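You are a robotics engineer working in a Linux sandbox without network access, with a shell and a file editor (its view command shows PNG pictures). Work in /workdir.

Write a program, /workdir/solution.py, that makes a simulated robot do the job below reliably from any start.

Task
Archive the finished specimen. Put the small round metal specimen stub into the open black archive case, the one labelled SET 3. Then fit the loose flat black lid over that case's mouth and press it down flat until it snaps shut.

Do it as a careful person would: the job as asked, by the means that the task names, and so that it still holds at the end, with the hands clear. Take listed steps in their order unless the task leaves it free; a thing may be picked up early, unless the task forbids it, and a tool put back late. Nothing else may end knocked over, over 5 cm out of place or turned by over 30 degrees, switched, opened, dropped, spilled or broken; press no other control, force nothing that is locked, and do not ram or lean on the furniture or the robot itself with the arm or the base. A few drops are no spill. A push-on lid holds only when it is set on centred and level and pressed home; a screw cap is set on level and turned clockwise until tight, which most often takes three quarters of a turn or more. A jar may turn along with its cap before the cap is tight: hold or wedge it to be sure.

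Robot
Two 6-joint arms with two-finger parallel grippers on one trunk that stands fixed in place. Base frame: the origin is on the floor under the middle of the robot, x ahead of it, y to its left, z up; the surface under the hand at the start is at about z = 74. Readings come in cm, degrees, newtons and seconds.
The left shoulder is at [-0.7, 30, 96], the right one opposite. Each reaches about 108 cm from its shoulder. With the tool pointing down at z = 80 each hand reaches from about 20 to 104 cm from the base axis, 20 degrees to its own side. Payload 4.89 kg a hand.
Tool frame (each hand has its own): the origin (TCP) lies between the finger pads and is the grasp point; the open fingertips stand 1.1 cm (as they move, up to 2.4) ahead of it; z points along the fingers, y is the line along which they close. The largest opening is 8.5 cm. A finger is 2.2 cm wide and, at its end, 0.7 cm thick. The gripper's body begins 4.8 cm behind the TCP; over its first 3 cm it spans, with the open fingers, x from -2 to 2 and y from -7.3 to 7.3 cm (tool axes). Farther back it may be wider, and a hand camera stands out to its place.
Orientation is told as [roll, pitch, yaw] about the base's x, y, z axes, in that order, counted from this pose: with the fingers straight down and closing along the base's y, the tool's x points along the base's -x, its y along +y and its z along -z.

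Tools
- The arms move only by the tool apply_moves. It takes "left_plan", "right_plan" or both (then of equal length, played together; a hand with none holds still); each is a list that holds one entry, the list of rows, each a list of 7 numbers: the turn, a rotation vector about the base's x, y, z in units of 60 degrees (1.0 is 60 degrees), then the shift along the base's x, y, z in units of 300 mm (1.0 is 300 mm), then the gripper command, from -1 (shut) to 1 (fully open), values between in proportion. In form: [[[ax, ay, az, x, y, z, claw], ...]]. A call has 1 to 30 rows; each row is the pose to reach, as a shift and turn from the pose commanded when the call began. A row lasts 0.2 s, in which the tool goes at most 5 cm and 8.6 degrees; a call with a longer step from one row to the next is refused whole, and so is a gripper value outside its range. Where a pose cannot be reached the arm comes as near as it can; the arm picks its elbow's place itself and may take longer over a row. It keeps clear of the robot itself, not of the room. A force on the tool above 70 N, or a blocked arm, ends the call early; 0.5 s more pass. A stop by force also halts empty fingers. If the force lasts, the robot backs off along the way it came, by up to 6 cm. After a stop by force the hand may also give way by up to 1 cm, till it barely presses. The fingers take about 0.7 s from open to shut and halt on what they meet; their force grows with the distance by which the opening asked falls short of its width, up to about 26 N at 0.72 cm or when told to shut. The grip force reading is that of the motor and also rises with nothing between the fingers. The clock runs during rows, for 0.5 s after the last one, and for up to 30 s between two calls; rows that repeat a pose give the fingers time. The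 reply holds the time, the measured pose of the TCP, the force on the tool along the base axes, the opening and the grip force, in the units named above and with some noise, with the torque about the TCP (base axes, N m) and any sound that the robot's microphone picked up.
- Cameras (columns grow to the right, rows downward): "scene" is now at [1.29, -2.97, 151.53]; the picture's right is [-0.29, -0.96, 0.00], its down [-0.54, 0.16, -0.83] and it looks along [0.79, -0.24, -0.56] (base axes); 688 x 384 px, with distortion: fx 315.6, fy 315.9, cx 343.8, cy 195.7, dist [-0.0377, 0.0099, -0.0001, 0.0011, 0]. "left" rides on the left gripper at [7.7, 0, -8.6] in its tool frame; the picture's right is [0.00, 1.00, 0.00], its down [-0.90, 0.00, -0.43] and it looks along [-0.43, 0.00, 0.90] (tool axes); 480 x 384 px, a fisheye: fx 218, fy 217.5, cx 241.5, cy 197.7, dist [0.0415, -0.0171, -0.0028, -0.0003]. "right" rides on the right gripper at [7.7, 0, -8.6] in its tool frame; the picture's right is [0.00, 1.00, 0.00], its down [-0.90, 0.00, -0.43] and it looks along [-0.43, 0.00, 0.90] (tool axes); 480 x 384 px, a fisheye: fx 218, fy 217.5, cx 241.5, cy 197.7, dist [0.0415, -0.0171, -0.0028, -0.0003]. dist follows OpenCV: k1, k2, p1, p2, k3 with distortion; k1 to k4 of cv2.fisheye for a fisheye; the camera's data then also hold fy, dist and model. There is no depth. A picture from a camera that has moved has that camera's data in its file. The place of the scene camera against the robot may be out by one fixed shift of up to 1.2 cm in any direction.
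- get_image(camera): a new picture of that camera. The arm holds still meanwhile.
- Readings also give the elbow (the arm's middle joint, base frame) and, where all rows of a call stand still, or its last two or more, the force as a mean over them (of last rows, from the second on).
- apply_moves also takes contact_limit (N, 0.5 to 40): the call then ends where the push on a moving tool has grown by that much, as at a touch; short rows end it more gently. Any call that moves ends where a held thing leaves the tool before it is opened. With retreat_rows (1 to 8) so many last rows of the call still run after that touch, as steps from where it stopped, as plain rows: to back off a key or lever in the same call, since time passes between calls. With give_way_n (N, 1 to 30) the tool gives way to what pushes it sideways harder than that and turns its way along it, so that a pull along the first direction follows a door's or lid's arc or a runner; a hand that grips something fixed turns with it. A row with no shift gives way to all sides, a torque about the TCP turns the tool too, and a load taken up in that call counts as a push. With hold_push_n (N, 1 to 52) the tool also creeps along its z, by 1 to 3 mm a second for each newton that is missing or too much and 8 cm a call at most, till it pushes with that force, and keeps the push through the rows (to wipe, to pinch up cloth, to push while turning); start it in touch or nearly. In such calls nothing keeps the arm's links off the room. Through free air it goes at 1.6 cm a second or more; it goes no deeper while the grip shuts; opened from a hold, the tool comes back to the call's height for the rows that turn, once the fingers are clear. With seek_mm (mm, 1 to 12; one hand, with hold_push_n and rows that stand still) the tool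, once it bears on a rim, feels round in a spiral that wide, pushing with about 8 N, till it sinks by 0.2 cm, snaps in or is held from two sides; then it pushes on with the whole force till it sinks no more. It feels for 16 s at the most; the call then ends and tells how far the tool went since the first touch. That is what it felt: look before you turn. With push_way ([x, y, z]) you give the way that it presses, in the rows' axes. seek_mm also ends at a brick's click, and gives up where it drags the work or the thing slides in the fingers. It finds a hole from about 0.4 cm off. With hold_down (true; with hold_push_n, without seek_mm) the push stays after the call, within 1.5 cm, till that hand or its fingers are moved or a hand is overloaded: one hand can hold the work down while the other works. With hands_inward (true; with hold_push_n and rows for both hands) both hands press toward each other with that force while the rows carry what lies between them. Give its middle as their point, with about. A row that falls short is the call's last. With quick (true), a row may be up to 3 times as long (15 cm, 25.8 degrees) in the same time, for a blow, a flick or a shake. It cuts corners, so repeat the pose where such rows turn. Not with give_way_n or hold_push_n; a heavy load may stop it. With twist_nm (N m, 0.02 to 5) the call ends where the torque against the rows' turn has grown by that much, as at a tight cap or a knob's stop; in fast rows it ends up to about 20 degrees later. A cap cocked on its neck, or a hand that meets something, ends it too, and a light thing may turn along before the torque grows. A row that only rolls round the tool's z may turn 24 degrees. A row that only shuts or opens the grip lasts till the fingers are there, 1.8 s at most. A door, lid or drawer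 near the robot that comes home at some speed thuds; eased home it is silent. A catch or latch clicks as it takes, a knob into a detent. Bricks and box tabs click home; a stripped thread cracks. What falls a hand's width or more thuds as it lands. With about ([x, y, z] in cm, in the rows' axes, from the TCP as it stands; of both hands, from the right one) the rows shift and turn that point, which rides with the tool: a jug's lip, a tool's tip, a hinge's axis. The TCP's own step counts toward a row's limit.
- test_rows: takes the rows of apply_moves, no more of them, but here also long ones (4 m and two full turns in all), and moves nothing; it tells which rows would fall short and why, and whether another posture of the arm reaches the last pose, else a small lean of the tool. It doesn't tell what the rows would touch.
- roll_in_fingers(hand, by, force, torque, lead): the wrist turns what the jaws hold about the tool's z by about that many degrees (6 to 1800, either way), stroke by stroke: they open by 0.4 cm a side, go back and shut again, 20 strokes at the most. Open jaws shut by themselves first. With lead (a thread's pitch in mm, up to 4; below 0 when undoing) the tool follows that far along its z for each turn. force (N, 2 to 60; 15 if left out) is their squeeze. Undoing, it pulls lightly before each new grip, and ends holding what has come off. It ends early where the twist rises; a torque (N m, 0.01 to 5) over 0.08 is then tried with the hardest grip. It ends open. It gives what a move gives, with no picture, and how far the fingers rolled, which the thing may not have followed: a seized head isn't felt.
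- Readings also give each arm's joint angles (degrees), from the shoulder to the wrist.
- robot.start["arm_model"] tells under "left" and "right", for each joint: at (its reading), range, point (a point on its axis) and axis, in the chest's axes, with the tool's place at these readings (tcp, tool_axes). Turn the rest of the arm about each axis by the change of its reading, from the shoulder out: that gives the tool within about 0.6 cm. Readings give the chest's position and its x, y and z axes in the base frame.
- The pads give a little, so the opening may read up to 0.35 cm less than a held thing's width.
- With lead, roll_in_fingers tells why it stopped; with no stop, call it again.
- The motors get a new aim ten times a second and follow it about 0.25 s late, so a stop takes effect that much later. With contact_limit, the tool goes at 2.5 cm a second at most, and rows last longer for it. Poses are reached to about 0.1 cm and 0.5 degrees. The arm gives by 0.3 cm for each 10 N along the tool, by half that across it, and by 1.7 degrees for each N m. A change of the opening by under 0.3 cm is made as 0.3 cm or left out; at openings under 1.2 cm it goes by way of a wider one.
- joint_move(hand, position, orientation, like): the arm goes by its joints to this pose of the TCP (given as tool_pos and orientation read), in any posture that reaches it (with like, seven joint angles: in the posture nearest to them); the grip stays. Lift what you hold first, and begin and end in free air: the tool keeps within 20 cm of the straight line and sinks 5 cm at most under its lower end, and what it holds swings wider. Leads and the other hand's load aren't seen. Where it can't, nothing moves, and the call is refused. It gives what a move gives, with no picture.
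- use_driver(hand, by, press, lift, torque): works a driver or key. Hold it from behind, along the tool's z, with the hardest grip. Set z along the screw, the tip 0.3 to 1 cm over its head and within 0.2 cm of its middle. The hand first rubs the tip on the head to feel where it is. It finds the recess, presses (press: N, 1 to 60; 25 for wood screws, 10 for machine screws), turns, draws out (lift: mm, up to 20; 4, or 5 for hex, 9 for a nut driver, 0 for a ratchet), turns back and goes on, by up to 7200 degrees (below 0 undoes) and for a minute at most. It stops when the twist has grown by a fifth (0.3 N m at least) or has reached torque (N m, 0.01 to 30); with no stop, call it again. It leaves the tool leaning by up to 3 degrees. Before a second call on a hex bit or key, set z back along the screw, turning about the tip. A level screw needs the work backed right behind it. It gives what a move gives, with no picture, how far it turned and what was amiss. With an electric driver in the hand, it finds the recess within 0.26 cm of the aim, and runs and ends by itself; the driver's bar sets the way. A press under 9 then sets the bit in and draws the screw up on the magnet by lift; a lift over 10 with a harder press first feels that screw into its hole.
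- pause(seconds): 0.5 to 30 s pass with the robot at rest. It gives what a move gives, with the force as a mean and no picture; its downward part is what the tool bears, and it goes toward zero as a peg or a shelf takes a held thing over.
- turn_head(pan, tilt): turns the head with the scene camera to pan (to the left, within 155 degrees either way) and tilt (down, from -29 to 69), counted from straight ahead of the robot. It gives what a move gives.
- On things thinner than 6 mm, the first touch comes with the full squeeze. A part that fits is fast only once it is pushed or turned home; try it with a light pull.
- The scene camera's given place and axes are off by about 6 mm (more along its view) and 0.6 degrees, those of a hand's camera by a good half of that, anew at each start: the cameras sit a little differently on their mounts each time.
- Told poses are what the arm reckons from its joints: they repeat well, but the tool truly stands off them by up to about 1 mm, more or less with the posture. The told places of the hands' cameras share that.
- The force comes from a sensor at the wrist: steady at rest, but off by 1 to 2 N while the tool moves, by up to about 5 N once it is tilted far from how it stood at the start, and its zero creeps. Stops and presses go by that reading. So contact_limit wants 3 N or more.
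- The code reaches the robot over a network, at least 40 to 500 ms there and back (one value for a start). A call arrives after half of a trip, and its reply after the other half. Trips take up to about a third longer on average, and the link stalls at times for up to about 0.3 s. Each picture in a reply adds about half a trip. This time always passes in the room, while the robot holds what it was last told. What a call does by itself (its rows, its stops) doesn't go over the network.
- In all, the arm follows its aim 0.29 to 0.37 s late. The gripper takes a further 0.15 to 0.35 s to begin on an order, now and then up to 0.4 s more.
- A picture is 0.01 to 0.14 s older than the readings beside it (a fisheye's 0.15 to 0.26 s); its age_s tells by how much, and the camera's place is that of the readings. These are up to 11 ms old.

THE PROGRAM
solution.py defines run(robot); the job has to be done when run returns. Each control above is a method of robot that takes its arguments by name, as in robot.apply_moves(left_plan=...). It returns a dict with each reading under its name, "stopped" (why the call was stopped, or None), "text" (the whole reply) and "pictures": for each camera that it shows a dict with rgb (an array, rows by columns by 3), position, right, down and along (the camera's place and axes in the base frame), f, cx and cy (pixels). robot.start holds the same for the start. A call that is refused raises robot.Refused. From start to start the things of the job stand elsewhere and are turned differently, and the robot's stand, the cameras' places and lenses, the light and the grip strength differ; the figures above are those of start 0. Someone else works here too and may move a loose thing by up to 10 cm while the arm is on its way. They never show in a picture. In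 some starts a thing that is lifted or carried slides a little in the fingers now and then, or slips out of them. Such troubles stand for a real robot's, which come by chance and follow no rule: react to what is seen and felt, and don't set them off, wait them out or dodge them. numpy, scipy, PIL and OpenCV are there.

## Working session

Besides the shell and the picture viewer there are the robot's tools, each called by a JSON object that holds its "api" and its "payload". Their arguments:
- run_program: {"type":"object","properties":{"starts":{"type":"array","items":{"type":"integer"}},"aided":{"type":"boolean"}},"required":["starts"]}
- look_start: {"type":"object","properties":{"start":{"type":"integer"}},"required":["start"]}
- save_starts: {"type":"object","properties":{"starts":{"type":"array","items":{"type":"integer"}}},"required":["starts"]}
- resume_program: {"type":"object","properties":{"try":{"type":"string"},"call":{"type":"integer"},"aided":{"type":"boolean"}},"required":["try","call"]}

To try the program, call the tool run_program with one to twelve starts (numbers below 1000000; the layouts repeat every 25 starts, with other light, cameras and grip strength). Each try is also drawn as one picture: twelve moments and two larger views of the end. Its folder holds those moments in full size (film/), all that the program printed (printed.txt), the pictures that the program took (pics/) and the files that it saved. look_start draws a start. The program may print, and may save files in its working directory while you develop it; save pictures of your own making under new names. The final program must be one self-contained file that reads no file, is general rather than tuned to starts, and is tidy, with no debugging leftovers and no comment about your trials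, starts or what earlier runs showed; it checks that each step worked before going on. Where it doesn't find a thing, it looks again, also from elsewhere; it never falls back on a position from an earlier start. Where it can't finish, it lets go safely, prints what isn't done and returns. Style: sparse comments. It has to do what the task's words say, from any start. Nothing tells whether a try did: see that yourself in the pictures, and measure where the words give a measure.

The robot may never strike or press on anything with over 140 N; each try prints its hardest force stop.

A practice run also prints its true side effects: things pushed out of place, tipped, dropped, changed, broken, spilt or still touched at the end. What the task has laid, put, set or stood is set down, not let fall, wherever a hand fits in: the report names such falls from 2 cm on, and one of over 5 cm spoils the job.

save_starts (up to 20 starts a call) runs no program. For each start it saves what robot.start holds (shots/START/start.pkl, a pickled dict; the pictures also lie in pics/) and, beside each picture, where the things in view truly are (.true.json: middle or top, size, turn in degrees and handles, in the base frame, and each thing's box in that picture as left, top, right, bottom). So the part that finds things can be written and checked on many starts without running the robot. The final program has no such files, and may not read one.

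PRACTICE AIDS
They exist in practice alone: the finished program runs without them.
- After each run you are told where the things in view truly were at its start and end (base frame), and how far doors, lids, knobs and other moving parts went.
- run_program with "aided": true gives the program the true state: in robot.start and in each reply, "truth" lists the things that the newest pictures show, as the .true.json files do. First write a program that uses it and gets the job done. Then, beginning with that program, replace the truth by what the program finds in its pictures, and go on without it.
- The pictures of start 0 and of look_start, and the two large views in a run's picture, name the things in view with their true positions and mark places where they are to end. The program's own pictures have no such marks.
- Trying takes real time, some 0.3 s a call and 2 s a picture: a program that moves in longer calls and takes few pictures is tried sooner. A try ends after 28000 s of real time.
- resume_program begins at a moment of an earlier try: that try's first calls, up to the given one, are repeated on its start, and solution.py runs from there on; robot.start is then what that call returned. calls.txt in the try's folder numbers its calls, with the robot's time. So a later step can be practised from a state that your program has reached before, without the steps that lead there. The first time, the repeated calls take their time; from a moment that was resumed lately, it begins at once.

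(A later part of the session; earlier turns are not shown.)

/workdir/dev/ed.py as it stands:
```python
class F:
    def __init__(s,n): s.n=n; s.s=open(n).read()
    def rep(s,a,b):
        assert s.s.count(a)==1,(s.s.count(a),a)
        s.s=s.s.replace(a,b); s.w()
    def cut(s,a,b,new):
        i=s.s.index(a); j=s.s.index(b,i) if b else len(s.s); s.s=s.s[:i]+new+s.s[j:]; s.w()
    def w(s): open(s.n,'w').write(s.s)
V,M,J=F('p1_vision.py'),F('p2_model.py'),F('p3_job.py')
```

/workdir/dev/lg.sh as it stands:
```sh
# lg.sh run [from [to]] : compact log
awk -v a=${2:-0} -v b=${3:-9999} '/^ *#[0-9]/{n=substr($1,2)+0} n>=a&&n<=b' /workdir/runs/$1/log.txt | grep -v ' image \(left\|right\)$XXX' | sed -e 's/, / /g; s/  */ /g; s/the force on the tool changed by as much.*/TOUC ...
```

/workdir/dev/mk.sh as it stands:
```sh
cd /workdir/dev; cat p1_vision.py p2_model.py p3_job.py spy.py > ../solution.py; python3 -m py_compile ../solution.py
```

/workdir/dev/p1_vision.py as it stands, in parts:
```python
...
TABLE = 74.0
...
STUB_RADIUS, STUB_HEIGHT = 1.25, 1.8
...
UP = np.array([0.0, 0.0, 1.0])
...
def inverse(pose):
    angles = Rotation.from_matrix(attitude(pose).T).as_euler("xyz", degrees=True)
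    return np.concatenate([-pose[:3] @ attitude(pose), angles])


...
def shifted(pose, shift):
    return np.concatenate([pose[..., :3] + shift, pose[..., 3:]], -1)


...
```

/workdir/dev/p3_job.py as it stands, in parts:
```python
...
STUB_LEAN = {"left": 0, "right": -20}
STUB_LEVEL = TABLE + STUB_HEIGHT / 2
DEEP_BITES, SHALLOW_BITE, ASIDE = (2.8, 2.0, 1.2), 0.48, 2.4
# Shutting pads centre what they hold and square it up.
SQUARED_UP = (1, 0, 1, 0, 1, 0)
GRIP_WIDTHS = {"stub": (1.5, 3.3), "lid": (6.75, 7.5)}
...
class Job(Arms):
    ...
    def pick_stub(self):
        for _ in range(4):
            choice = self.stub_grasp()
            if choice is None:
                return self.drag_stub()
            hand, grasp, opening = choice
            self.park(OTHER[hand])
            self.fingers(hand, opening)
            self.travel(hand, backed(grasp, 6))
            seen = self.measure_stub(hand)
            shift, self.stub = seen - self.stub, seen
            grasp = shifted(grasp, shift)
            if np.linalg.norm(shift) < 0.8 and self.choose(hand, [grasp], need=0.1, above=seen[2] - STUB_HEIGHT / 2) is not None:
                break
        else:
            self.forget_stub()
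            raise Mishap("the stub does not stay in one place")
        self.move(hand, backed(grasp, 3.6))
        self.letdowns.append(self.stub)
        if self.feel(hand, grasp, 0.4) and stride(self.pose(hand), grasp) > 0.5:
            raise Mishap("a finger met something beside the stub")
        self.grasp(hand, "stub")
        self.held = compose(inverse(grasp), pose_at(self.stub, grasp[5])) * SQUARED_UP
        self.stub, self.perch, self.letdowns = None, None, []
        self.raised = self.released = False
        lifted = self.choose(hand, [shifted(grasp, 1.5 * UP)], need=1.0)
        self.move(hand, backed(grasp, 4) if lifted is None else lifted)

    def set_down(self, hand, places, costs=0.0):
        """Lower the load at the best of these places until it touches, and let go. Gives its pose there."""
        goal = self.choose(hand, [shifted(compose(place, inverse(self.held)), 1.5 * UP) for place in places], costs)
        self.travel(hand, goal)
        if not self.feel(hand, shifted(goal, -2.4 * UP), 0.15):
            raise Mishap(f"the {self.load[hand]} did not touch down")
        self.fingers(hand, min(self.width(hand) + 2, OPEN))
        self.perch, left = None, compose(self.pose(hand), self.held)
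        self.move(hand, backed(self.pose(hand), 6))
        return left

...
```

View /workdir/pics/o.png

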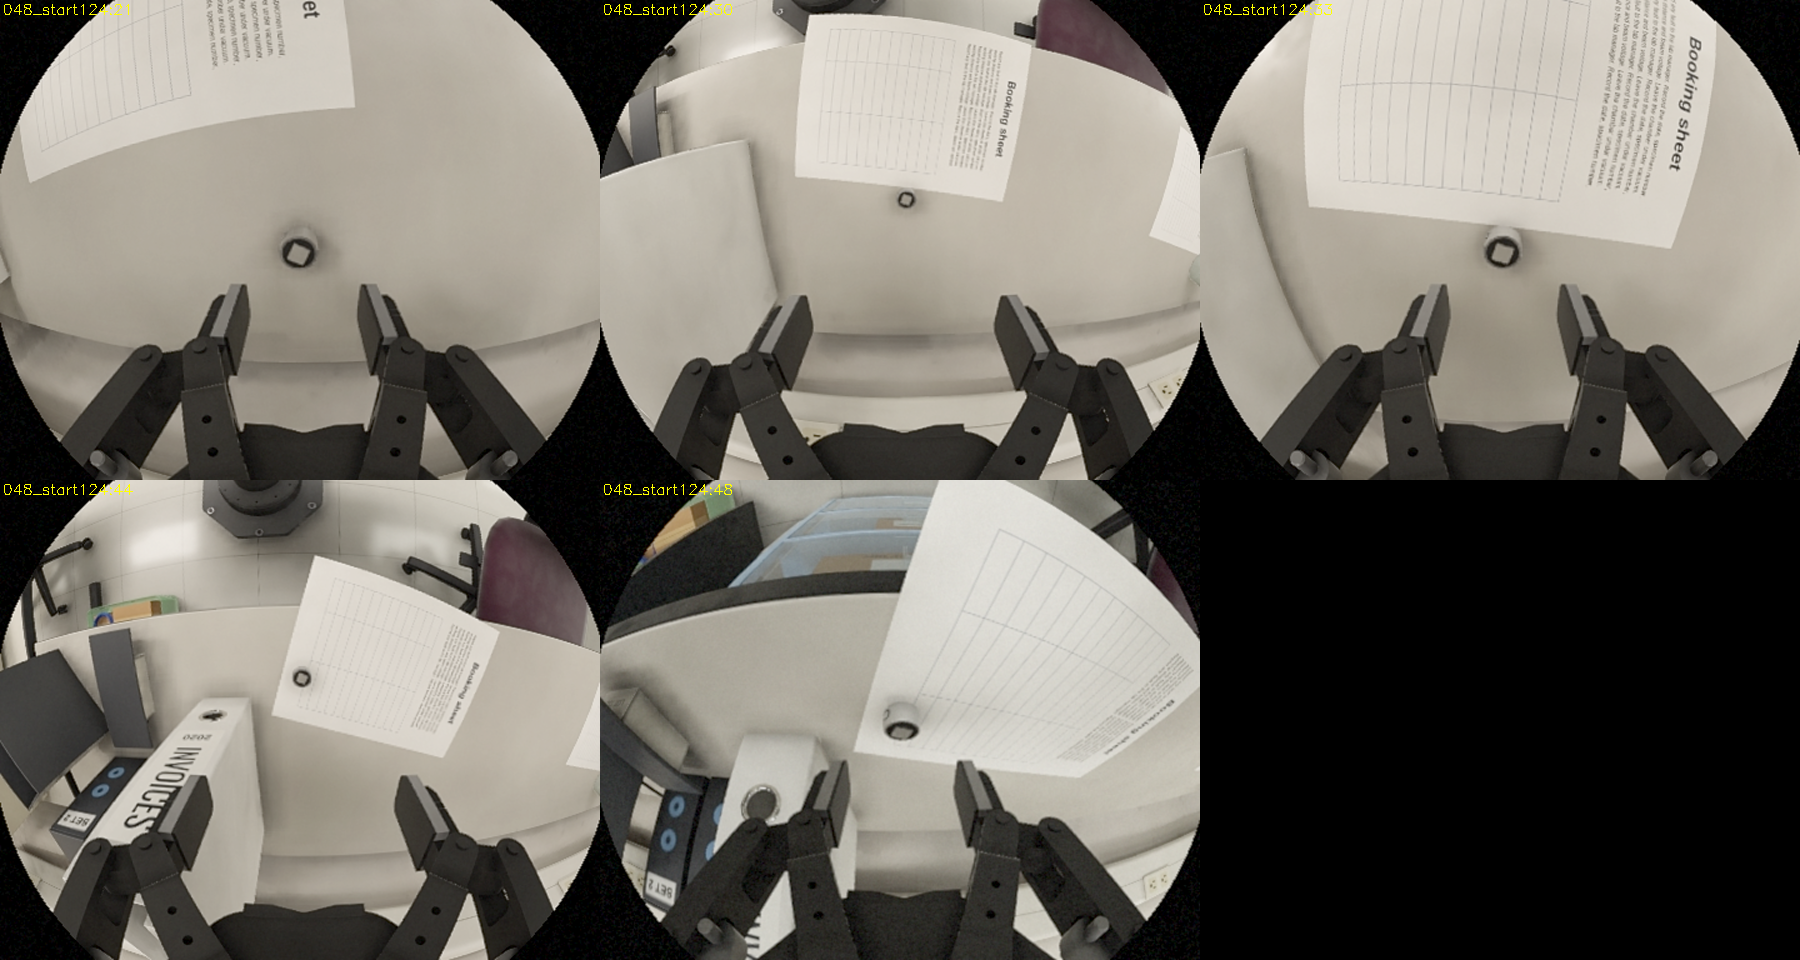

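```bash
cd /workdir/dev; cat > e35.py <<'E'
from ed import *
J.rep('''STUB_LEVEL = TABLE + STUB_HEIGHT / 2
''','''STUB_LEVEL = TABLE + STUB_HEIGHT / 2
# Low enough for a harmless fall, high enough for the fingers to pass over a fallen stub.
CARRY_HEIGHT = STUB_HEIGHT + 0.4
''')
J.rep("[shifted(grasp, 1.5 * UP)], need=1.0)","[shifted(grasp, CARRY_HEIGHT * UP)], need=1.0)")
J.rep("inverse(self.held)), 1.5 * UP) for place in places]","inverse(self.held)), CARRY_HEIGHT * UP) for place in places]")
J.rep("shifted(goal, -2.4 * UP), 0.15)","shifted(goal, -(CARRY_HEIGHT + 0.9) * UP), 0.15)")
E
python3 e35.py; sh mk.sh; sh lg.sh 048_start131 52 96 | grep -v "image\|^into\|g0\.[01] F\[[-0-9. ]*\] *$"; echo; sh lg.sh 048_start119 41 70 | grep -v "image\|^into\|g0\.[01] F\[[-0-9. ]*\] *$"
```

```text
 #52 t118.0 r [69.73 -17.36 93.18] [0.2 -20.0 -0.1] w0.0 g24.0 F[-0.5 -0.3 -0.6] row 5  the held thing left the tool; the commanded pose is now the measured one 
 #53 t119.8 pause r [69.72 -17.36 93.18] [0.1 -20.0 -0.1] w0.0 g24.4 F[-0.6 -0.1 -0.3] ['seconds'] 
LOST stub [16. 10.01 91.32]
MISHAP the stub slipped out of the right hand
 #54 t122.2 r [80.13 -17.28 102.43] [0.1 -19.9 -0.1] w0.0 g24.1 F[-0.7 -0.1 -0.1] 
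 #55 t124.3 r [87.97 -17.42 102.35] [0.1 -0.3 -0.1] w0.0 g24.2 F[-0.3 -0.8 0.7] 
find lid [64.12 -5.4 0.3 ] 78.1 0.75
spot stub [ 71.55 -14.75 74.9 ] 0.64
ring None [-0.07 0.27 0.5 ]
spot stub [ 71.92 -12.76 74.9 ] 0.61
ring None [-0.07 0.27 0.5 ]
spot stub [ 71.7 -14.11 74.9 ] 0.35
ring None [-0.07 0.27 0.5 ]
spot stub [ 72.04 -13.97 74.9 ] 0.36
 #76 t165.5 r [71.66 -14.16 76.77] [-0.1 -20.2 30.1] w5.19 g0.0 F[-0.6 -0.5 -0.2] CL 
 #77 t167.6 r [71.65 -14.16 76.77] [-0.1 -20.2 30.1] w0.0 g21.3 F[-0.3 -1.0 -0.4] 
MISHAP the right hand missed the stub
ring None [-0.07 0.27 0.5 ]
spot stub [ 69.25 -15.08 74.9 ] 0.48
ring None [-0.07 0.27 0.5 ]
spot stub [ 69.46 -15. 74.9 ] 0.49
 #84 t178.8 r [68.86 -15.57 80.27] [0.0 -10.2 45.1] w5.25 g0.2 F[-0.3 -1.0 0.5] 
 #85 t181.7 r [69.29 -15.23 76.67] [-0.3 -9.8 45.1] w5.25 g0.1 F[-0.1 -0.8 0.1] CL 
 #86 t183.5 r [69.28 -15.23 76.66] [-0.3 -9.7 45.1] w2.64 g29.6 F[-0.3 -0.7 -0.1] 
 #87 t184.8 r [69.33 -15.16 78.16] [0.5 -9.8 45.0] w2.64 g29.4 F[-0.6 -1.0 -0.1] 
insertion [ 85.88 -18.33 87.53 -12. 12. 89.93]
skim [np.float64(-0.8) np.float64(-0.8) np.float64(-0.8)]
 #88 t187.0 r [69.93 -17.55 82.31] [0.1 -10.1 45.0] w2.64 g30.1 F[-0.3 -0.8 0.2] 
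 #89 t190.8 r [83.65 -16.53 98.97] [-0.3 -10.2 44.6] w2.64 g29.9 F[-0.6 -1.0 -0.7] 
 #90 t195.3 r [83.43 -15.88 98.9] [-11.9 12.2 90.3] w2.64 g29.5 F[-0.2 -0.9 0.1] 
case check [ 84.99 -17.45 92.4 -0. -0. 0.09]
 #92 t199.0 r [84.52 -17.08 93.65] [-11.9 12.1 89.7] w2.64 g30.0 F[-0.6 -0.7 0.6] CL 
 #94 t203.7 r [85.92 -18.29 87.48] [-12.0 11.7 90.3] w2.64 g29.7 F[-0.3 -0.6 0.3] CL 
 #95 t205.4 r [85.92 -18.29 87.46] [-11.9 11.7 90.3] w3.57 g0.1 F[-0.7 -0.6 0.0] thud

 #41 t93.1 r [55.24 -15.21 99.38] [0.0 -20.2 0.5] w0.0 g28.0 F[-1.7 0.2 -0.3] row 13  the held thing left the tool; the commanded pose is now the measured one thud
 #42 t94.8 pause r [55.25 -15.2 99.38] [-0.1 -20.1 0.5] w0.0 g28.6 F[-1.6 0.2 -0.6] ['seconds'] 
LOST stub [ 6.69 22.07 97.52]
MISHAP the stub slipped out of the right hand
 #43 t97.4 r [59.68 -27.83 102.38] [0.1 0.1 13.3] w0.0 g28.3 F[-0.1 0.4 0.0] 
 #52 t108.0 r [71.05 -30.29 116.0] [0.1 0.1 -0.1] w8.47 g0.2 F[-0.2 0.4 0.1] 
find lid [ 59.03 -15.27 -0.05] 78.1 0.65
spot stub [60.29 -3.85 74.9 ] 0.3
spot stub [60.23 -3.84 74.9 ] 0.37
ring [59.14 -4.09 74.9 ] [ 0.13 -0.11 -0.73]
ring [59.07 -3.92 74.9 ] [ 0.13 -0.11 -0.73]
 #66 t138.8 l [58.38 -3.94 76.84] [-0.2 -30.1 -0.1] w5.22 g0.1 F[0.3 0.5 0.5] CL 
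 #67 t140.5 l [58.36 -3.94 76.85] [-0.2 -30.2 -0.1] w2.44 g37.5 F[0.6 0.2 1.1] 
 #68 t141.9 l [56.45 -3.89 80.16] [0.4 -29.8 -0.5] w2.44 g38.3 F[0.6 1.0 -0.4] 
 #69 t144.0 l [56.32 7.75 78.24] [0.1 -29.9 0.0] w2.44 g37.5 F[0.1 0.5 -0.1] 
 #70 t147.2 l [56.42 7.71 76.84] [0.1 -29.9 0.0] w2.44 g38.5 F[0.7 0.4 1.0] CL row 13  TOUCH
```

{"api": "run_program", "payload": {"starts": [126,127,128,129,132,133,134,135,136,137,138,139]}}

```text
start 126: the program ran to its end; ended at 228 s after 95 calls; force stops 0; side effects: none; picture: runs/049_start126/film.png
truly, at the start (base frame, cm): specimen stub middle [76.8, 12.2, 74.9], turned 97.0 degrees; slide archive case middle [73.0, -26.3, 83.2], turned 84.0 degrees; sputter coater lid middle [62.8, -59.5, 115.4], turned to -0.0 degrees (shut 0.0, open 88.0); sputter coater power switch middle [44.3, -50.0, 88.5], turned to -0.0 degrees (shut 0.0, open 36.0); slide archive case lid middle [75.0, -14.2, 92.7], turned -90.0 degrees; ring binder middle [69.0, 4.5, 88.5], turned -90.0 degrees; slide archive case lid middle [75.0, -6.0, 92.7], turned -90.0 degrees; sputter coater timer knob middle [44.7, -62.0, 88.0], turned to 0.0 degrees (shut 0.0, open 180.0); slide archive case middle [75.0, -14.2, 83.2], turned -90.0 degrees; slide archive case lid middle [54.0, -10.0, 77.8], turned -90.0 degrees; sputter coater pump button middle [36.7, -53.0, 80.7], slid to -0.0 (shut 0.0, open 0.3); filament box middle [54.0, -10.0, 75.7], turned 0.0 degrees
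truly, at the end (base frame, cm): specimen stub middle [72.5, -24.5, 75.5], turned 83.0 degrees; slide archive case middle [73.0, -26.3, 83.2], turned 84.0 degrees; slide archive case lid middle [73.0, -26.3, 92.7], turned -96.0 degrees; slide archive case lid middle [75.0, -14.2, 92.7], turned -90.0 degrees; sputter coater lid middle [62.8, -59.5, 115.4], turned to -0.0 degrees (shut 0.0, open 88.0); slide archive case lid middle [75.0, -6.0, 92.7], turned -90.0 degrees; sputter coater power switch middle [44.3, -50.0, 88.5], turned to -0.0 degrees (shut 0.0, open 36.0); slide archive case middle [75.0, -14.2, 83.2], turned -90.0 degrees; printed sheet middle [59.0, 32.0, 74.0], its own corners [[49.7, 17.0, 74.1], [71.2, 19.2, 74.0], [68.3, 47.0, 74.0], [46.8, 44.7, 74.0]], 100% lying open; ring binder middle [69.0, 4.5, 88.5], turned -90.0 degrees; filament box middle [54.0, -10.0, 75.7], turned 0.0 degrees; slide archive case middle [75.0, -6.0, 83.2], turned -90.0 degrees
truly, parts that move: sputter coater lid turns from 0 (shut) to 88 (open) degrees: -0 at the start, -0 to -0 on the way, -0 at the end; sputter coater power switch turns from 0 (shut) to 36 (open) degrees: -0 at the start, -0 to -0 on the way, -0 at the end; sputter coater timer knob turns from 0 (shut) to 180 (open) degrees: 0 at the start, 0 to 0 on the way, 0 at the end; sputter coater pump button slides from 0 (shut) to 3 (open) mm: -0 at the start, -0 to -0 on the way, -0 at the end; plastic tower top drawer slides from 0 (shut) to 260 (open) mm: 0 at the start, 0 to 0 on the way, 0 at the end; sputter coater coat button slides from 0 (shut) to 3 (open) mm: -0 at the start, -0 to -0 on the way, -0 at the end
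Done: the stub is in the case and the lid has snapped shut.

start 127: the program ran to its end; ended at 240 s after 104 calls; force stops 0; side effects: none; picture: runs/049_start127/film.png
truly, at the start (base frame, cm): specimen stub middle [95.6, 33.3, 74.9], turned 17.0 degrees; slide archive case middle [77.8, -25.1, 83.2], turned 81.0 degrees; sputter coater power switch middle [54.3, -50.0, 88.5], turned to -0.0 degrees (shut 0.0, open 36.0); sputter coater lid middle [72.8, -59.5, 115.4], turned to -0.0 degrees (shut 0.0, open 88.0)
truly, at the end (base frame, cm): specimen stub middle [78.3, -22.9, 75.5], turned -175.0 degrees; slide archive case middle [77.8, -25.2, 83.2], turned 81.0 degrees; slide archive case lid middle [77.8, -25.2, 92.7], turned -99.0 degrees; slide archive case lid middle [85.0, -14.2, 92.7], turned -90.0 degrees; sputter coater lid middle [72.8, -59.5, 115.4], turned to -0.0 degrees (shut 0.0, open 88.0); slide archive case lid middle [85.0, -6.0, 92.7], turned -90.0 degrees; sputter coater power switch middle [54.3, -50.0, 88.5], turned to -0.0 degrees (shut 0.0, open 36.0); slide archive case middle [85.0, -14.2, 83.2], turned -90.0 degrees; printed sheet middle [69.0, 32.0, 74.0], its own corners [[59.7, 17.0, 74.1], [81.2, 19.2, 74.0], [78.3, 47.0, 74.0], [56.8, 44.7, 74.0]], 100% lying open; ring binder middle [79.0, 4.5, 88.5], turned -90.0 degrees; filament box middle [64.0, -10.0, 75.7], turned 0.0 degrees; slide archive case middle [85.0, -6.0, 83.2], turned -90.0 degrees
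truly, parts that move: sputter coater power switch turns from 0 (shut) to 36 (open) degrees: -0 at the start, -0 to -0 on the way, -0 at the end; sputter coater lid turns from 0 (shut) to 88 (open) degrees: -0 at the start, -0 to -0 on the way, -0 at the end; sputter coater timer knob turns from 0 (shut) to 180 (open) degrees: 0 at the start, 0 to 0 on the way, 0 at the end; plastic tower top drawer slides from 0 (shut) to 260 (open) mm: 0 at the start, 0 to 0 on the way, 0 at the end; sputter coater pump button slides from 0 (shut) to 3 (open) mm: -0 at the start, -0 to -0 on the way, -0 at the end
Trouble: the left hand missed the stub.
Done: the stub is in the case and the lid has snapped shut.

start 128: the program ran to its end; ended at 223 s after 99 calls; force stops 0; side effects: none; picture: runs/049_start128/film.png
truly, at the start (base frame, cm): specimen stub middle [84.8, 41.4, 74.9], turned -97.0 degrees; slide archive case middle [59.1, -26.9, 83.2], turned 123.0 degrees; sputter coater lid middle [67.8, -59.5, 115.4], turned to -0.0 degrees (shut 0.0, open 88.0); ring binder middle [74.0, 4.5, 88.5], turned -90.0 degrees; sputter coater power switch middle [49.3, -50.0, 88.5], turned to -0.0 degrees (shut 0.0, open 36.0); slide archive case lid middle [80.0, -6.0, 92.7], turned -90.0 degrees; slide archive case lid middle [80.0, -14.2, 92.7], turned -90.0 degrees; sputter coater timer knob middle [49.7, -62.0, 88.0], turned to 0.0 degrees (shut 0.0, open 180.0)
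truly, at the end (base frame, cm): specimen stub middle [59.4, -27.1, 75.2], turned -153.0 degrees; slide archive case middle [59.1, -26.9, 83.2], turned 123.0 degrees; slide archive case lid middle [59.1, -26.9, 92.7], turned -57.0 degrees; slide archive case lid middle [80.0, -14.2, 92.7], turned -90.0 degrees; sputter coater lid middle [67.8, -59.5, 115.4], turned to -0.0 degrees (shut 0.0, open 88.0); slide archive case lid middle [80.0, -6.0, 92.7], turned -90.0 degrees; sputter coater power switch middle [49.3, -50.0, 88.5], turned to -0.0 degrees (shut 0.0, open 36.0); slide archive case middle [80.0, -14.2, 83.2], turned -90.0 degrees; printed sheet middle [64.0, 32.0, 74.0], its own corners [[54.7, 17.0, 74.1], [76.2, 19.2, 74.0], [73.3, 47.0, 74.0], [51.8, 44.7, 74.0]], 100% lying open; ring binder middle [74.0, 4.5, 88.5], turned -90.0 degrees; filament box middle [59.0, -10.0, 75.7], turned 0.0 degrees; slide archive case middle [80.0, -6.0, 83.2], turned -90.0 degrees
truly, parts that move: sputter coater lid turns from 0 (shut) to 88 (open) degrees: -0 at the start, -0 to -0 on the way, -0 at the end; sputter coater power switch turns from 0 (shut) to 36 (open) degrees: -0 at the start, -0 to -0 on the way, -0 at the end; sputter coater timer knob turns from 0 (shut) to 180 (open) degrees: 0 at the start, 0 to 0 on the way, 0 at the end; sputter coater pump button slides from 0 (shut) to 3 (open) mm: -0 at the start, -0 to -0 on the way, -0 at the end; sputter coater coat button slides from 0 (shut) to 3 (open) mm: -0 at the start, -0 to -0 on the way, -0 at the end; plastic tower top drawer slides from 0 (shut) to 260 (open) mm: 0 at the start, 0 to 0 on the way, 0 at the end
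Done: the stub is in the case and the lid has snapped shut.

start 129: the program ran to its end; ended at 219 s after 105 calls; force stops 0; side effects: none; picture: runs/049_start129/film.png
truly, at the start (base frame, cm): specimen stub middle [78.7, 32.9, 74.9], turned 174.0 degrees; slide archive case middle [66.5, -21.8, 83.2], turned 114.0 degrees; sputter coater lid middle [62.8, -54.5, 115.4], turned to -0.0 degrees (shut 0.0, open 88.0); sputter coater power switch middle [44.3, -45.0, 88.5], turned to -0.0 degrees (shut 0.0, open 36.0); ring binder middle [69.0, 9.5, 88.5], turned -90.0 degrees; slide archive case lid middle [75.0, -1.0, 92.7], turned -90.0 degrees; slide archive case lid middle [75.0, -9.2, 92.7], turned -90.0 degrees
truly, at the end (base frame, cm): specimen stub middle [64.9, -21.1, 75.5], turned 125.0 degrees; slide archive case middle [66.5, -21.7, 83.2], turned 114.0 degrees; slide archive case lid middle [66.5, -21.7, 92.7], turned -67.0 degrees; slide archive case lid middle [75.0, -9.2, 92.7], turned -90.0 degrees; sputter coater lid middle [62.8, -54.5, 115.4], turned to -0.0 degrees (shut 0.0, open 88.0); slide archive case lid middle [75.0, -1.0, 92.7], turned -90.0 degrees; sputter coater power switch middle [44.3, -45.0, 88.5], turned to -0.0 degrees (shut 0.0, open 36.0); slide archive case middle [75.0, -9.2, 83.2], turned -90.0 degrees; printed sheet middle [59.0, 37.0, 74.0], its own corners [[49.7, 22.0, 74.1], [71.2, 24.2, 74.0], [68.3, 52.0, 74.0], [46.8, 49.7, 74.0]], 100% lying open; ring binder middle [69.0, 9.5, 88.5], turned -90.0 degrees; filament box middle [54.0, -5.0, 75.7], turned 0.0 degrees; slide archive case middle [75.0, -1.0, 83.2], turned -90.0 degrees
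truly, parts that move: sputter coater lid turns from 0 (shut) to 88 (open) degrees: -0 at the start, -0 to -0 on the way, -0 at the end; sputter coater power switch turns from 0 (shut) to 36 (open) degrees: -0 at the start, -0 to -0 on the way, -0 at the end; sputter coater timer knob turns from 0 (shut) to 180 (open) degrees: 0 at the start, 0 to 0 on the way, 0 at the end; plastic tower top drawer slides from 0 (shut) to 260 (open) mm: 0 at the start, 0 to 0 on the way, 0 at the end; sputter coater pump button slides from 0 (shut) to 3 (open) mm: -0 at the start, -0 to -0 on the way, -0 at the end
Trouble: the stub slipped out of the right hand.
Done: the stub is in the case and the lid has snapped shut.

start 132: the program ran to its end; ended at 200 s after 96 calls; force stops 0; side effects: none; picture: runs/049_start132/film.png
truly, at the start (base frame, cm): specimen stub middle [87.8, 14.5, 74.9], turned 127.0 degrees; slide archive case middle [67.2, -27.0, 83.2], turned -119.0 degrees; sputter coater lid middle [67.8, -59.5, 115.4], turned to -0.0 degrees (shut 0.0, open 88.0); sputter coater power switch middle [49.3, -50.0, 88.5], turned to -0.0 degrees (shut 0.0, open 36.0); sputter coater timer knob middle [49.7, -62.0, 88.0], turned to 0.0 degrees (shut 0.0, open 180.0); sputter coater pump button middle [41.7, -53.0, 80.7], slid to -0.0 (shut 0.0, open 0.3); slide archive case lid middle [80.0, -14.2, 92.7], turned -90.0 degrees; ring binder middle [74.0, 4.5, 88.5], turned -90.0 degrees; slide archive case lid middle [59.0, -10.0, 77.8], turned -90.0 degrees
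truly, at the end (base frame, cm): specimen stub middle [74.1, -28.3, 75.5], turned -19.0 degrees; slide archive case middle [67.2, -27.0, 83.2], turned -119.0 degrees; slide archive case lid middle [67.2, -27.0, 92.7], turned -119.0 degrees; slide archive case lid middle [80.0, -14.2, 92.7], turned -90.0 degrees; sputter coater lid middle [67.8, -59.5, 115.4], turned to -0.0 degrees (shut 0.0, open 88.0); slide archive case lid middle [80.0, -6.0, 92.7], turned -90.0 degrees; sputter coater power switch middle [49.3, -50.0, 88.5], turned to -0.0 degrees (shut 0.0, open 36.0); slide archive case middle [80.0, -14.2, 83.2], turned -90.0 degrees; printed sheet middle [64.0, 32.0, 74.0], its own corners [[54.7, 17.0, 74.1], [76.2, 19.2, 74.0], [73.3, 47.0, 74.0], [51.8, 44.7, 74.0]], 100% lying open; ring binder middle [74.0, 4.5, 88.5], turned -90.0 degrees; filament box middle [59.0, -10.0, 75.7], turned 0.0 degrees; slide archive case middle [80.0, -6.0, 83.2], turned -90.0 degrees
truly, parts that move: sputter coater lid turns from 0 (shut) to 88 (open) degrees: -0 at the start, -0 to -0 on the way, -0 at the end; sputter coater power switch turns from 0 (shut) to 36 (open) degrees: -0 at the start, -0 to -0 on the way, -0 at the end; sputter coater timer knob turns from 0 (shut) to 180 (open) degrees: 0 at the start, 0 to 0 on the way, 0 at the end; sputter coater pump button slides from 0 (shut) to 3 (open) mm: -0 at the start, -0 to -0 on the way, -0 at the end; sputter coater coat button slides from 0 (shut) to 3 (open) mm: -0 at the start, -0 to -0 on the way, -0 at the end; plastic tower top drawer slides from 0 (shut) to 260 (open) mm: 0 at the start, 0 to 0 on the way, 0 at the end
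Done: the stub is in the case and the lid has snapped shut.

start 133: the program ran to its end; ended at 211 s after 101 calls; force stops 0; side effects: none; picture: runs/049_start133/film.png
truly, at the start (base frame, cm): specimen stub middle [84.5, 7.2, 74.9], turned -105.0 degrees; slide archive case middle [66.0, -33.9, 83.2], turned -79.0 degrees; sputter coater lid middle [62.8, -64.5, 115.4], turned to -0.0 degrees (shut 0.0, open 88.0); sputter coater power switch middle [44.3, -55.0, 88.5], turned to -0.0 degrees (shut 0.0, open 36.0); sputter coater timer knob middle [44.7, -67.0, 88.0], turned to 0.0 degrees (shut 0.0, open 180.0); sputter coater pump button middle [36.7, -58.0, 80.7], slid to -0.0 (shut 0.0, open 0.3); ring binder middle [69.0, -0.5, 88.5], turned -90.0 degrees
truly, at the end (base frame, cm): specimen stub middle [72.0, -34.2, 75.5], turned 154.0 degrees; slide archive case middle [66.0, -33.9, 83.2], turned -79.0 degrees; slide archive case lid middle [66.0, -33.9, 92.7], turned -79.0 degrees; slide archive case lid middle [75.0, -19.2, 92.7], turned -90.0 degrees; sputter coater lid middle [62.8, -64.5, 115.4], turned to -0.0 degrees (shut 0.0, open 88.0); slide archive case lid middle [75.0, -11.0, 92.7], turned -90.0 degrees; sputter coater power switch middle [44.3, -55.0, 88.5], turned to -0.0 degrees (shut 0.0, open 36.0); slide archive case middle [75.0, -19.2, 83.2], turned -90.0 degrees; printed sheet middle [59.0, 27.0, 74.0], its own corners [[49.7, 12.0, 74.1], [71.2, 14.2, 74.0], [68.3, 42.0, 74.0], [46.8, 39.7, 74.0]], 100% lying open; ring binder middle [69.0, -0.5, 88.5], turned -90.0 degrees; filament box middle [54.0, -15.1, 75.7], turned 0.0 degrees; slide archive case middle [75.0, -11.0, 83.2], turned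 -90.0 degrees
truly, parts that move: sputter coater lid turns from 0 (shut) to 88 (open) degrees: -0 at the start, -0 to -0 on the way, -0 at the end; sputter coater power switch turns from 0 (shut) to 36 (open) degrees: -0 at the start, -0 to -0 on the way, -0 at the end; sputter coater timer knob turns from 0 (shut) to 180 (open) degrees: 0 at the start, 0 to 0 on the way, 0 at the end; sputter coater pump button slides from 0 (shut) to 3 (open) mm: -0 at the start, -0 to -0 on the way, -0 at the end; plastic tower top drawer slides from 0 (shut) to 260 (open) mm: 0 at the start, 0 to 0 on the way, 0 at the end
Trouble: the left hand missed the stub.
Done: the stub is in the case and the lid has snapped shut.

start 134: the program ran to its end; ended at 200 s after 109 calls; force stops 0; side effects: none; picture: runs/049_start134/film.png
truly, at the start (base frame, cm): specimen stub middle [85.7, 44.1, 74.9], turned 148.0 degrees; slide archive case middle [72.5, -27.7, 83.2], turned -112.0 degrees; sputter coater lid middle [72.8, -59.5, 115.4], turned to -0.0 degrees (shut 0.0, open 88.0); sputter coater power switch middle [54.3, -50.0, 88.5], turned to -0.0 degrees (shut 0.0, open 36.0); ring binder middle [79.0, 4.5, 88.5], turned -90.0 degrees; slide archive case lid middle [85.0, -6.0, 92.7], turned -90.0 degrees; sputter coater timer knob middle [54.7, -62.0, 88.0], turned to 0.0 degrees (shut 0.0, open 180.0); slide archive case lid middle [85.0, -14.2, 92.7], turned -90.0 degrees; sputter coater pump button middle [46.7, -53.0, 80.7], slid to -0.0 (shut 0.0, open 0.3); slide archive case lid middle [64.0, -10.0, 77.8], turned -90.0 degrees; filament box middle [64.0, -10.0, 75.7], turned 0.0 degrees
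truly, at the end (base frame, cm): specimen stub middle [71.4, -25.2, 75.5], turned -118.0 degrees; slide archive case middle [72.4, -27.8, 83.2], turned -112.0 degrees; slide archive case lid middle [72.4, -27.8, 92.7], turned -112.0 degrees; slide archive case lid middle [85.0, -14.2, 92.7], turned -90.0 degrees; sputter coater lid middle [72.8, -59.5, 115.4], turned to -0.0 degrees (shut 0.0, open 88.0); slide archive case lid middle [85.0, -6.0, 92.7], turned -90.0 degrees; sputter coater power switch middle [54.3, -50.0, 88.5], turned to -0.0 degrees (shut 0.0, open 36.0); slide archive case middle [85.0, -14.2, 83.2], turned -90.0 degrees; printed sheet middle [69.0, 32.0, 74.0], its own corners [[59.7, 17.0, 74.1], [81.2, 19.2, 74.0], [78.3, 47.0, 74.0], [56.8, 44.7, 74.0]], 100% lying open; ring binder middle [79.0, 4.5, 88.5], turned -90.0 degrees; filament box middle [64.0, -10.0, 75.7], turned 0.0 degrees; slide archive case middle [85.0, -6.0, 83.2], turned -90.0 degrees
truly, parts that move: sputter coater lid turns from 0 (shut) to 88 (open) degrees: -0 at the start, -0 to -0 on the way, -0 at the end; sputter coater power switch turns from 0 (shut) to 36 (open) degrees: -0 at the start, -0 to -0 on the way, -0 at the end; sputter coater timer knob turns from 0 (shut) to 180 (open) degrees: 0 at the start, 0 to 0 on the way, 0 at the end; sputter coater pump button slides from 0 (shut) to 3 (open) mm: -0 at the start, -0 to -0 on the way, -0 at the end; sputter coater coat button slides from 0 (shut) to 3 (open) mm: -0 at the start, -0 to -0 on the way, -0 at the end; plastic tower top drawer slides from 0 (shut) to 260 (open) mm: 0 at the start, 0 to 0 on the way, 0 at the end
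Done: the stub is in the case and the lid has snapped shut.

start 135: the program ran to its end; ended at 213 s after 107 calls; force stops 0; side effects: none; picture: runs/049_start135/film.png
truly, at the start (base frame, cm): specimen stub middle [74.6, 8.6, 74.9], turned -20.0 degrees; slide archive case middle [79.4, -34.6, 83.2], turned 88.0 degrees; sputter coater lid middle [72.8, -64.5, 115.4], turned to -0.0 degrees (shut 0.0, open 88.0); sputter coater power switch middle [54.3, -55.0, 88.5], turned to -0.0 degrees (shut 0.0, open 36.0); sputter coater timer knob middle [54.7, -67.0, 88.0], turned to 0.0 degrees (shut 0.0, open 180.0); sputter coater pump button middle [46.7, -58.0, 80.7], slid to -0.0 (shut 0.0, open 0.3); sputter coater coat button middle [46.7, -69.0, 80.7], slid to -0.0 (shut 0.0, open 0.3); ring binder middle [79.0, -0.5, 88.5], turned -90.0 degrees
truly, at the end (base frame, cm): specimen stub middle [74.5, -36.5, 75.5], turned -56.0 degrees; slide archive case middle [79.4, -34.6, 83.2], turned 88.0 degrees; slide archive case lid middle [79.4, -34.6, 92.7], turned -91.0 degrees; slide archive case lid middle [85.0, -19.2, 92.7], turned -90.0 degrees; sputter coater lid middle [72.8, -64.5, 115.4], turned to -0.0 degrees (shut 0.0, open 88.0); slide archive case lid middle [85.0, -11.0, 92.7], turned -90.0 degrees; sputter coater power switch middle [54.3, -55.0, 88.5], turned to -0.0 degrees (shut 0.0, open 36.0); slide archive case middle [85.0, -19.2, 83.2], turned -90.0 degrees; printed sheet middle [69.0, 27.0, 74.0], its own corners [[59.7, 12.0, 74.1], [81.2, 14.2, 74.0], [78.3, 42.0, 74.0], [56.8, 39.7, 74.0]], 100% lying open; ring binder middle [79.0, -0.5, 88.5], turned -90.0 degrees; filament box middle [64.0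, -15.0, 75.7], turned 0.0 degrees; slide archive case middle [85.0, -11.0, 83.2], turned -90.0 degrees
truly, parts that move: sputter coater lid turns from 0 (shut) to 88 (open) degrees: -0 at the start, -0 to -0 on the way, -0 at the end; sputter coater power switch turns from 0 (shut) to 36 (open) degrees: -0 at the start, -0 to -0 on the way, -0 at the end; sputter coater timer knob turns from 0 (shut) to 180 (open) degrees: 0 at the start, 0 to 0 on the way, 0 at the end; sputter coater pump button slides from 0 (shut) to 3 (open) mm: -0 at the start, -0 to -0 on the way, -0 at the end; sputter coater coat button slides from 0 (shut) to 3 (open) mm: -0 at the start, -0 to -0 on the way, -0 at the end; plastic tower top drawer slides from 0 (shut) to 260 (open) mm: 0 at the start, 0 to 0 on the way, 0 at the end
Trouble: the left hand missed the stub.
Done: the stub is in the case and the lid has snapped shut.

start 136: the program ran to its end; ended at 195 s after 82 calls; force stops 0; side effects: none; picture: runs/049_start136/film.png
truly, at the start (base frame, cm): specimen stub middle [57.6, 19.4, 74.9], turned 45.0 degrees; slide archive case middle [80.0, -17.4, 83.2], turned -90.0 degrees; sputter coater power switch middle [49.3, -45.0, 88.5], turned to -0.0 degrees (shut 0.0, open 36.0); sputter coater lid middle [67.8, -54.5, 115.4], turned to -0.0 degrees (shut 0.0, open 88.0); sputter coater timer knob middle [49.7, -57.0, 88.0], turned to 0.0 degrees (shut 0.0, open 180.0); sputter coater pump button middle [41.8, -48.0, 80.7], slid to -0.0 (shut 0.0, open 0.3); slide archive case lid middle [80.0, -9.2, 92.7], turned -90.0 degrees
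truly, at the end (base frame, cm): specimen stub middle [81.8, -16.9, 75.5], turned -147.0 degrees; slide archive case middle [80.0, -17.4, 83.2], turned -90.0 degrees; slide archive case lid middle [80.0, -17.4, 92.7], turned -90.0 degrees; slide archive case lid middle [80.0, -9.2, 92.7], turned -90.0 degrees; sputter coater lid middle [67.8, -54.5, 115.4], turned to -0.0 degrees (shut 0.0, open 88.0); slide archive case lid middle [80.0, -1.0, 92.7], turned -90.0 degrees; sputter coater power switch middle [49.3, -45.0, 88.5], turned to -0.0 degrees (shut 0.0, open 36.0); slide archive case middle [80.0, -9.2, 83.2], turned -90.0 degrees; printed sheet middle [64.0, 37.0, 74.0], its own corners [[54.7, 22.0, 74.1], [76.2, 24.3, 74.0], [73.3, 52.0, 74.0], [51.8, 49.7, 74.0]], 100% lying open; ring binder middle [74.0, 9.5, 88.5], turned -90.0 degrees; filament box middle [59.0, -5.0, 75.7], turned 0.0 degrees; slide archive case middle [80.0, -1.0, 83.2], turned -90.0 degrees
truly, parts that move: sputter coater power switch turns from 0 (shut) to 36 (open) degrees: -0 at the start, -0 to -0 on the way, -0 at the end; sputter coater lid turns from 0 (shut) to 88 (open) degrees: -0 at the start, -0 to -0 on the way, -0 at the end; sputter coater timer knob turns from 0 (shut) to 180 (open) degrees: 0 at the start, 0 to 0 on the way, 0 at the end; sputter coater pump button slides from 0 (shut) to 3 (open) mm: -0 at the start, -0 to -0 on the way, -0 at the end; plastic tower top drawer slides from 0 (shut) to 260 (open) mm: 0 at the start, 0 to 0 on the way, 0 at the end
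Done: the stub is in the case and the lid has snapped shut.

start 137: the program ran to its end; ended at 186 s after 100 calls; force stops 0; side effects: none; picture: runs/049_start137/film.png
truly, at the start (base frame, cm): specimen stub middle [80.2, 21.1, 74.9], turned 165.0 degrees; slide archive case middle [63.2, -31.7, 83.2], turned -95.0 degrees; sputter coater lid middle [67.8, -64.5, 115.4], turned to -0.0 degrees (shut 0.0, open 88.0); sputter coater power switch middle [49.3, -55.0, 88.5], turned to -0.0 degrees (shut 0.0, open 36.0); ring binder middle [74.0, -0.5, 88.5], turned -90.0 degrees; sputter coater timer knob middle [49.7, -67.0, 88.0], turned to 0.0 degrees (shut 0.0, open 180.0); slide archive case lid middle [80.0, -11.0, 92.7], turned -90.0 degrees; sputter coater pump button middle [41.7, -58.0, 80.7], slid to -0.0 (shut 0.0, open 0.3); slide archive case lid middle [59.0, -15.0, 77.8], turned -90.0 degrees
truly, at the end (base frame, cm): specimen stub middle [60.8, -31.1, 75.2], turned 73.0 degrees; slide archive case middle [63.1, -31.5, 83.2], turned -95.0 degrees; slide archive case lid middle [63.1, -31.5, 92.7], turned -95.0 degrees; slide archive case lid middle [80.0, -19.2, 92.7], turned -90.0 degrees; sputter coater lid middle [67.8, -64.5, 115.4], turned to -0.0 degrees (shut 0.0, open 88.0); slide archive case lid middle [80.0, -11.0, 92.7], turned -90.0 degrees; sputter coater power switch middle [49.3, -55.0, 88.5], turned to -0.0 degrees (shut 0.0, open 36.0); slide archive case middle [80.0, -19.2, 83.2], turned -90.0 degrees; printed sheet middle [64.0, 27.0, 74.0], its own corners [[54.7, 12.0, 74.1], [76.2, 14.2, 74.0], [73.3, 42.0, 74.0], [51.8, 39.7, 74.0]], 100% lying open; ring binder middle [74.0, -0.5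, 88.5], turned -90.0 degrees; filament box middle [59.0, -15.0, 75.7], turned 0.0 degrees; slide archive case middle [80.0, -11.0, 83.2], turned -90.0 degrees
truly, parts that move: sputter coater lid turns from 0 (shut) to 88 (open) degrees: -0 at the start, -0 to -0 on the way, -0 at the end; sputter coater power switch turns from 0 (shut) to 36 (open) degrees: -0 at the start, -0 to -0 on the way, -0 at the end; sputter coater timer knob turns from 0 (shut) to 180 (open) degrees: 0 at the start, 0 to 0 on the way, 0 at the end; sputter coater pump button slides from 0 (shut) to 3 (open) mm: -0 at the start, -0 to -0 on the way, -0 at the end; sputter coater coat button slides from 0 (shut) to 3 (open) mm: -0 at the start, -0 to -0 on the way, -0 at the end; plastic tower top drawer slides from 0 (shut) to 260 (open) mm: 0 at the start, 0 to 0 on the way, 0 at the end
Done: the stub is in the case and the lid has snapped shut.

start 138: the program ran to its end; ended at 202 s after 98 calls; force stops 0; side effects: none; picture: runs/049_start138/film.png
truly, at the start (base frame, cm): specimen stub middle [86.3, 38.3, 74.9], turned -180.0 degrees; slide archive case middle [54.0, -25.2, 83.2], turned 74.0 degrees; sputter coater lid middle [62.8, -59.5, 115.4], turned to -0.0 degrees (shut 0.0, open 88.0); sputter coater power switch middle [44.3, -50.0, 88.5], turned to -0.0 degrees (shut 0.0, open 36.0); slide archive case lid middle [75.0, -14.2, 92.7], turned -90.0 degrees; ring binder middle [69.0, 4.5, 88.5], turned -90.0 degrees; slide archive case lid middle [75.0, -6.0, 92.7], turned -90.0 degrees; sputter coater timer knob middle [44.7, -62.0, 88.0], turned to 0.0 degrees (shut 0.0, open 180.0); slide archive case middle [75.0, -14.2, 83.2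], turned -90.0 degrees
truly, at the end (base frame, cm): specimen stub middle [54.2, -24.3, 75.2], turned 82.0 degrees; slide archive case middle [54.0, -25.1, 83.2], turned 74.0 degrees; slide archive case lid middle [54.0, -25.1, 92.7], turned -106.0 degrees; slide archive case lid middle [75.0, -14.2, 92.7], turned -90.0 degrees; sputter coater lid middle [62.8, -59.5, 115.4], turned to -0.0 degrees (shut 0.0, open 88.0); slide archive case lid middle [75.0, -6.0, 92.7], turned -90.0 degrees; sputter coater power switch middle [44.3, -50.0, 88.5], turned to -0.0 degrees (shut 0.0, open 36.0); slide archive case middle [75.0, -14.2, 83.2], turned -90.0 degrees; printed sheet middle [59.0, 32.0, 74.0], its own corners [[49.7, 17.0, 74.1], [71.2, 19.3, 74.0], [68.3, 47.0, 74.0], [46.8, 44.7, 74.0]], 100% lying open; ring binder middle [69.0, 4.5, 88.5], turned -90.0 degrees; filament box middle [54.0, -10.0, 75.7], turned 0.0 degrees; slide archive case middle [75.0, -6.0, 83.2], turned -90.0 degrees
truly, parts that move: sputter coater lid turns from 0 (shut) to 88 (open) degrees: -0 at the start, -0 to -0 on the way, -0 at the end; sputter coater power switch turns from 0 (shut) to 36 (open) degrees: -0 at the start, -0 to -0 on the way, -0 at the end; sputter coater timer knob turns from 0 (shut) to 180 (open) degrees: 0 at the start, 0 to 0 on the way, 0 at the end; sputter coater pump button slides from 0 (shut) to 3 (open) mm: -0 at the start, -0 to -0 on the way, -0 at the end; sputter coater coat button slides from 0 (shut) to 3 (open) mm: -0 at the start, -0 to -0 on the way, -0 at the end; plastic tower top drawer slides from 0 (shut) to 260 (open) mm: 0 at the start, 0 to 0 on the way, 0 at the end
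Done: the stub is in the case and the lid has snapped shut.

start 139: the program ran to its end; ended at 196 s after 96 calls; force stops 0; side effects: none; picture: runs/049_start139/film.png
truly, at the start (base frame, cm): specimen stub middle [82.8, 33.1, 74.9], turned -179.0 degrees; slide archive case middle [78.8, -27.2, 83.2], turned -97.0 degrees; sputter coater lid middle [72.8, -59.5, 115.4], turned to -0.0 degrees (shut 0.0, open 88.0); sputter coater power switch middle [54.3, -50.0, 88.5], turned to -0.0 degrees (shut 0.0, open 36.0); sputter coater timer knob middle [54.7, -62.0, 88.0], turned to 0.0 degrees (shut 0.0, open 180.0); slide archive case lid middle [85.0, -14.2, 92.7], turned -90.0 degrees; ring binder middle [79.0, 4.5, 88.5], turned -90.0 degrees; sputter coater pump button middle [46.7, -53.0, 80.7], slid to -0.0 (shut 0.0, open 0.3)
truly, at the end (base frame, cm): specimen stub middle [73.3, -24.5, 75.5], turned -29.0 degrees; slide archive case middle [78.8, -27.2, 83.2], turned -97.0 degrees; slide archive case lid middle [78.8, -27.2, 92.7], turned -97.0 degrees; slide archive case lid middle [85.0, -14.2, 92.7], turned -90.0 degrees; sputter coater lid middle [72.8, -59.5, 115.4], turned to -0.0 degrees (shut 0.0, open 88.0); slide archive case lid middle [85.0, -6.0, 92.7], turned -90.0 degrees; sputter coater power switch middle [54.3, -50.0, 88.5], turned to -0.0 degrees (shut 0.0, open 36.0); slide archive case middle [85.0, -14.2, 83.2], turned -90.0 degrees; printed sheet middle [69.0, 32.0, 74.0], its own corners [[59.7, 17.0, 74.1], [81.2, 19.2, 74.0], [78.3, 47.0, 74.0], [56.8, 44.7, 74.0]], 100% lying open; ring binder middle [79.0, 4.5, 88.5], turned -90.0 degrees; filament box middle [64.0, -10.0, 75.7], turned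 0.0 degrees; slide archive case middle [85.0, -6.0, 83.2], turned -90.0 degrees
truly, parts that move: sputter coater lid turns from 0 (shut) to 88 (open) degrees: -0 at the start, -0 to -0 on the way, -0 at the end; sputter coater power switch turns from 0 (shut) to 36 (open) degrees: -0 at the start, -0 to -0 on the way, -0 at the end; sputter coater timer knob turns from 0 (shut) to 180 (open) degrees: 0 at the start, 0 to 0 on the way, 0 at the end; sputter coater pump button slides from 0 (shut) to 3 (open) mm: -0 at the start, -0 to -0 on the way, -0 at the end; plastic tower top drawer slides from 0 (shut) to 260 (open) mm: 0 at the start, 0 to 0 on the way, 0 at the end; sputter coater coat button slides from 0 (shut) to 3 (open) mm: -0 at the start, -0 to -0 on the way, -0 at the end
Done: the stub is in the case and the lid has snapped shut.
```

```bash
cd /workdir/dev; grep -c CARRY_HEIGHT ../solution.py; python3 sm.py 049 | sed 's/seat \[[-0-9. ]* \(-*0\.[0-3][0-9]*\) [-0-9.]* [-0-9.]* [-0-9.]* *\]; //g'; grep -h "^lid " /workdir/runs/04[89]_start*/log.txt | awk -F'[][]' '{print $4}' | awk '{d=sqrt($1*$1+$2*$2); if (d<1.0) printf "%.2f/%.1f ", d, $6}'; echo; grep -h "g[0-9.]* " /workdir/runs/049_start139/log.txt | grep "w7\.[01]" | cut -c1-130 | head -5
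```

```text
4
049_start126 snap 20.3
049_start127 !the left hand missed the stub; seat [-0.03 -0.01 0.84 0.1 -0.1 -0.28]; seat [ 0.01 -0.04 0.43 0.2 -0.1 0.02]; snap 34.5
049_start128 snap 20.9
049_start129 SLIP#40 r 5.2s 21cm stub [ 8.42 28.06 80.48]; snap 19.3
049_start132 snap 17.9
049_start133 !the left hand missed the stub; snap 34.7
049_start134 snap 20.5
049_start135 !the left hand missed the stub; seat [-0.03 -0.02 1.16 -0.4 0. 0.09]; snap 34.1
049_start136 snap 20.1
049_start137 seat [ 0.03 -0.03 0. 0.2 0. -0.05]; snap 33.8
049_start138 snap 18.8
049_start139 snap 33.7
0.07/0.2 0.07/-0.2 0.02/0.2 0.06/0.0 0.04/0.0 0.06/-0.1 0.04/-0.3 0.06/0.3 0.06/-0.5 0.04/-0.2 0.07/0.0 0.09/-0.2 0.04/-0.5 0.07/-0.1 0.01/-0.3 0.08/-0.4 0.03/-0.1 0.03/0.3 0.01/0.4 0.07/0.4 0.05/0.3 0.08/0.4 0.06/0.1 0.04/0.3 
   #62 t136.8  r [63.97, -9.99, 76.94] [0.2, 0.0, 0.1] w7.17 g25.3 F[-1.3, -0.5, 1.8]   
   #63 t138.2  r [63.96, -9.99, 80.36] [0.3, 0.0, 0.1] w7.17 g25.4 F[-0.5, -0.1, -0.7]   
   #64 t140.4  r [63.99, -10.0, 96.83] [0.3, 0.0, 0.1] w7.17 g25.8 F[0.3, -0.1, -0.2]   
   #65 t142.8  r [82.22, -14.55, 96.79] [0.1, 0.0, -7.0] w7.17 g25.7 F[-0.3, -0.7, -0.6]   
   #67 t144.9  r [79.01, -24.85, 96.36] [-0.4, 0.0, -7.0] w7.17 g25.3 F[0.1, -0.5, -0.5]   
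```

```bash
cd /workdir/runs; grep -h "w7\.[01]" 040_start114/log.txt | cut -c1-130 | head -3; for f in */log.txt; do awk -v f=${f%/log.txt} '/left the tool/ && prev ~ /w(6\.9|7\.[0-3])[0-9]* g[12][0-9]/ {print f; print "  " substr(prev,1,120); print "  " substr($0,1,120)} /#[0-9]+ t/{prev=$0}' $f; done | head -60
```

```text
   #88 t215.4  r [64.05, -10.05, 76.87] [-0.2, 0.0, -0.2] w7.17 g37.6 F[0.1, -0.3, 0.7]   
   #89 t216.9  r [64.06, -10.07, 80.33] [-0.3, 0.0, -0.2] w7.17 g37.9 F[0.3, 0.2, -0.9]   
   #90 t219.2  r [64.04, -10.08, 96.74] [-0.3, 0.0, -0.2] w7.17 g37.6 F[-0.2, 0.1, -0.3]   
```

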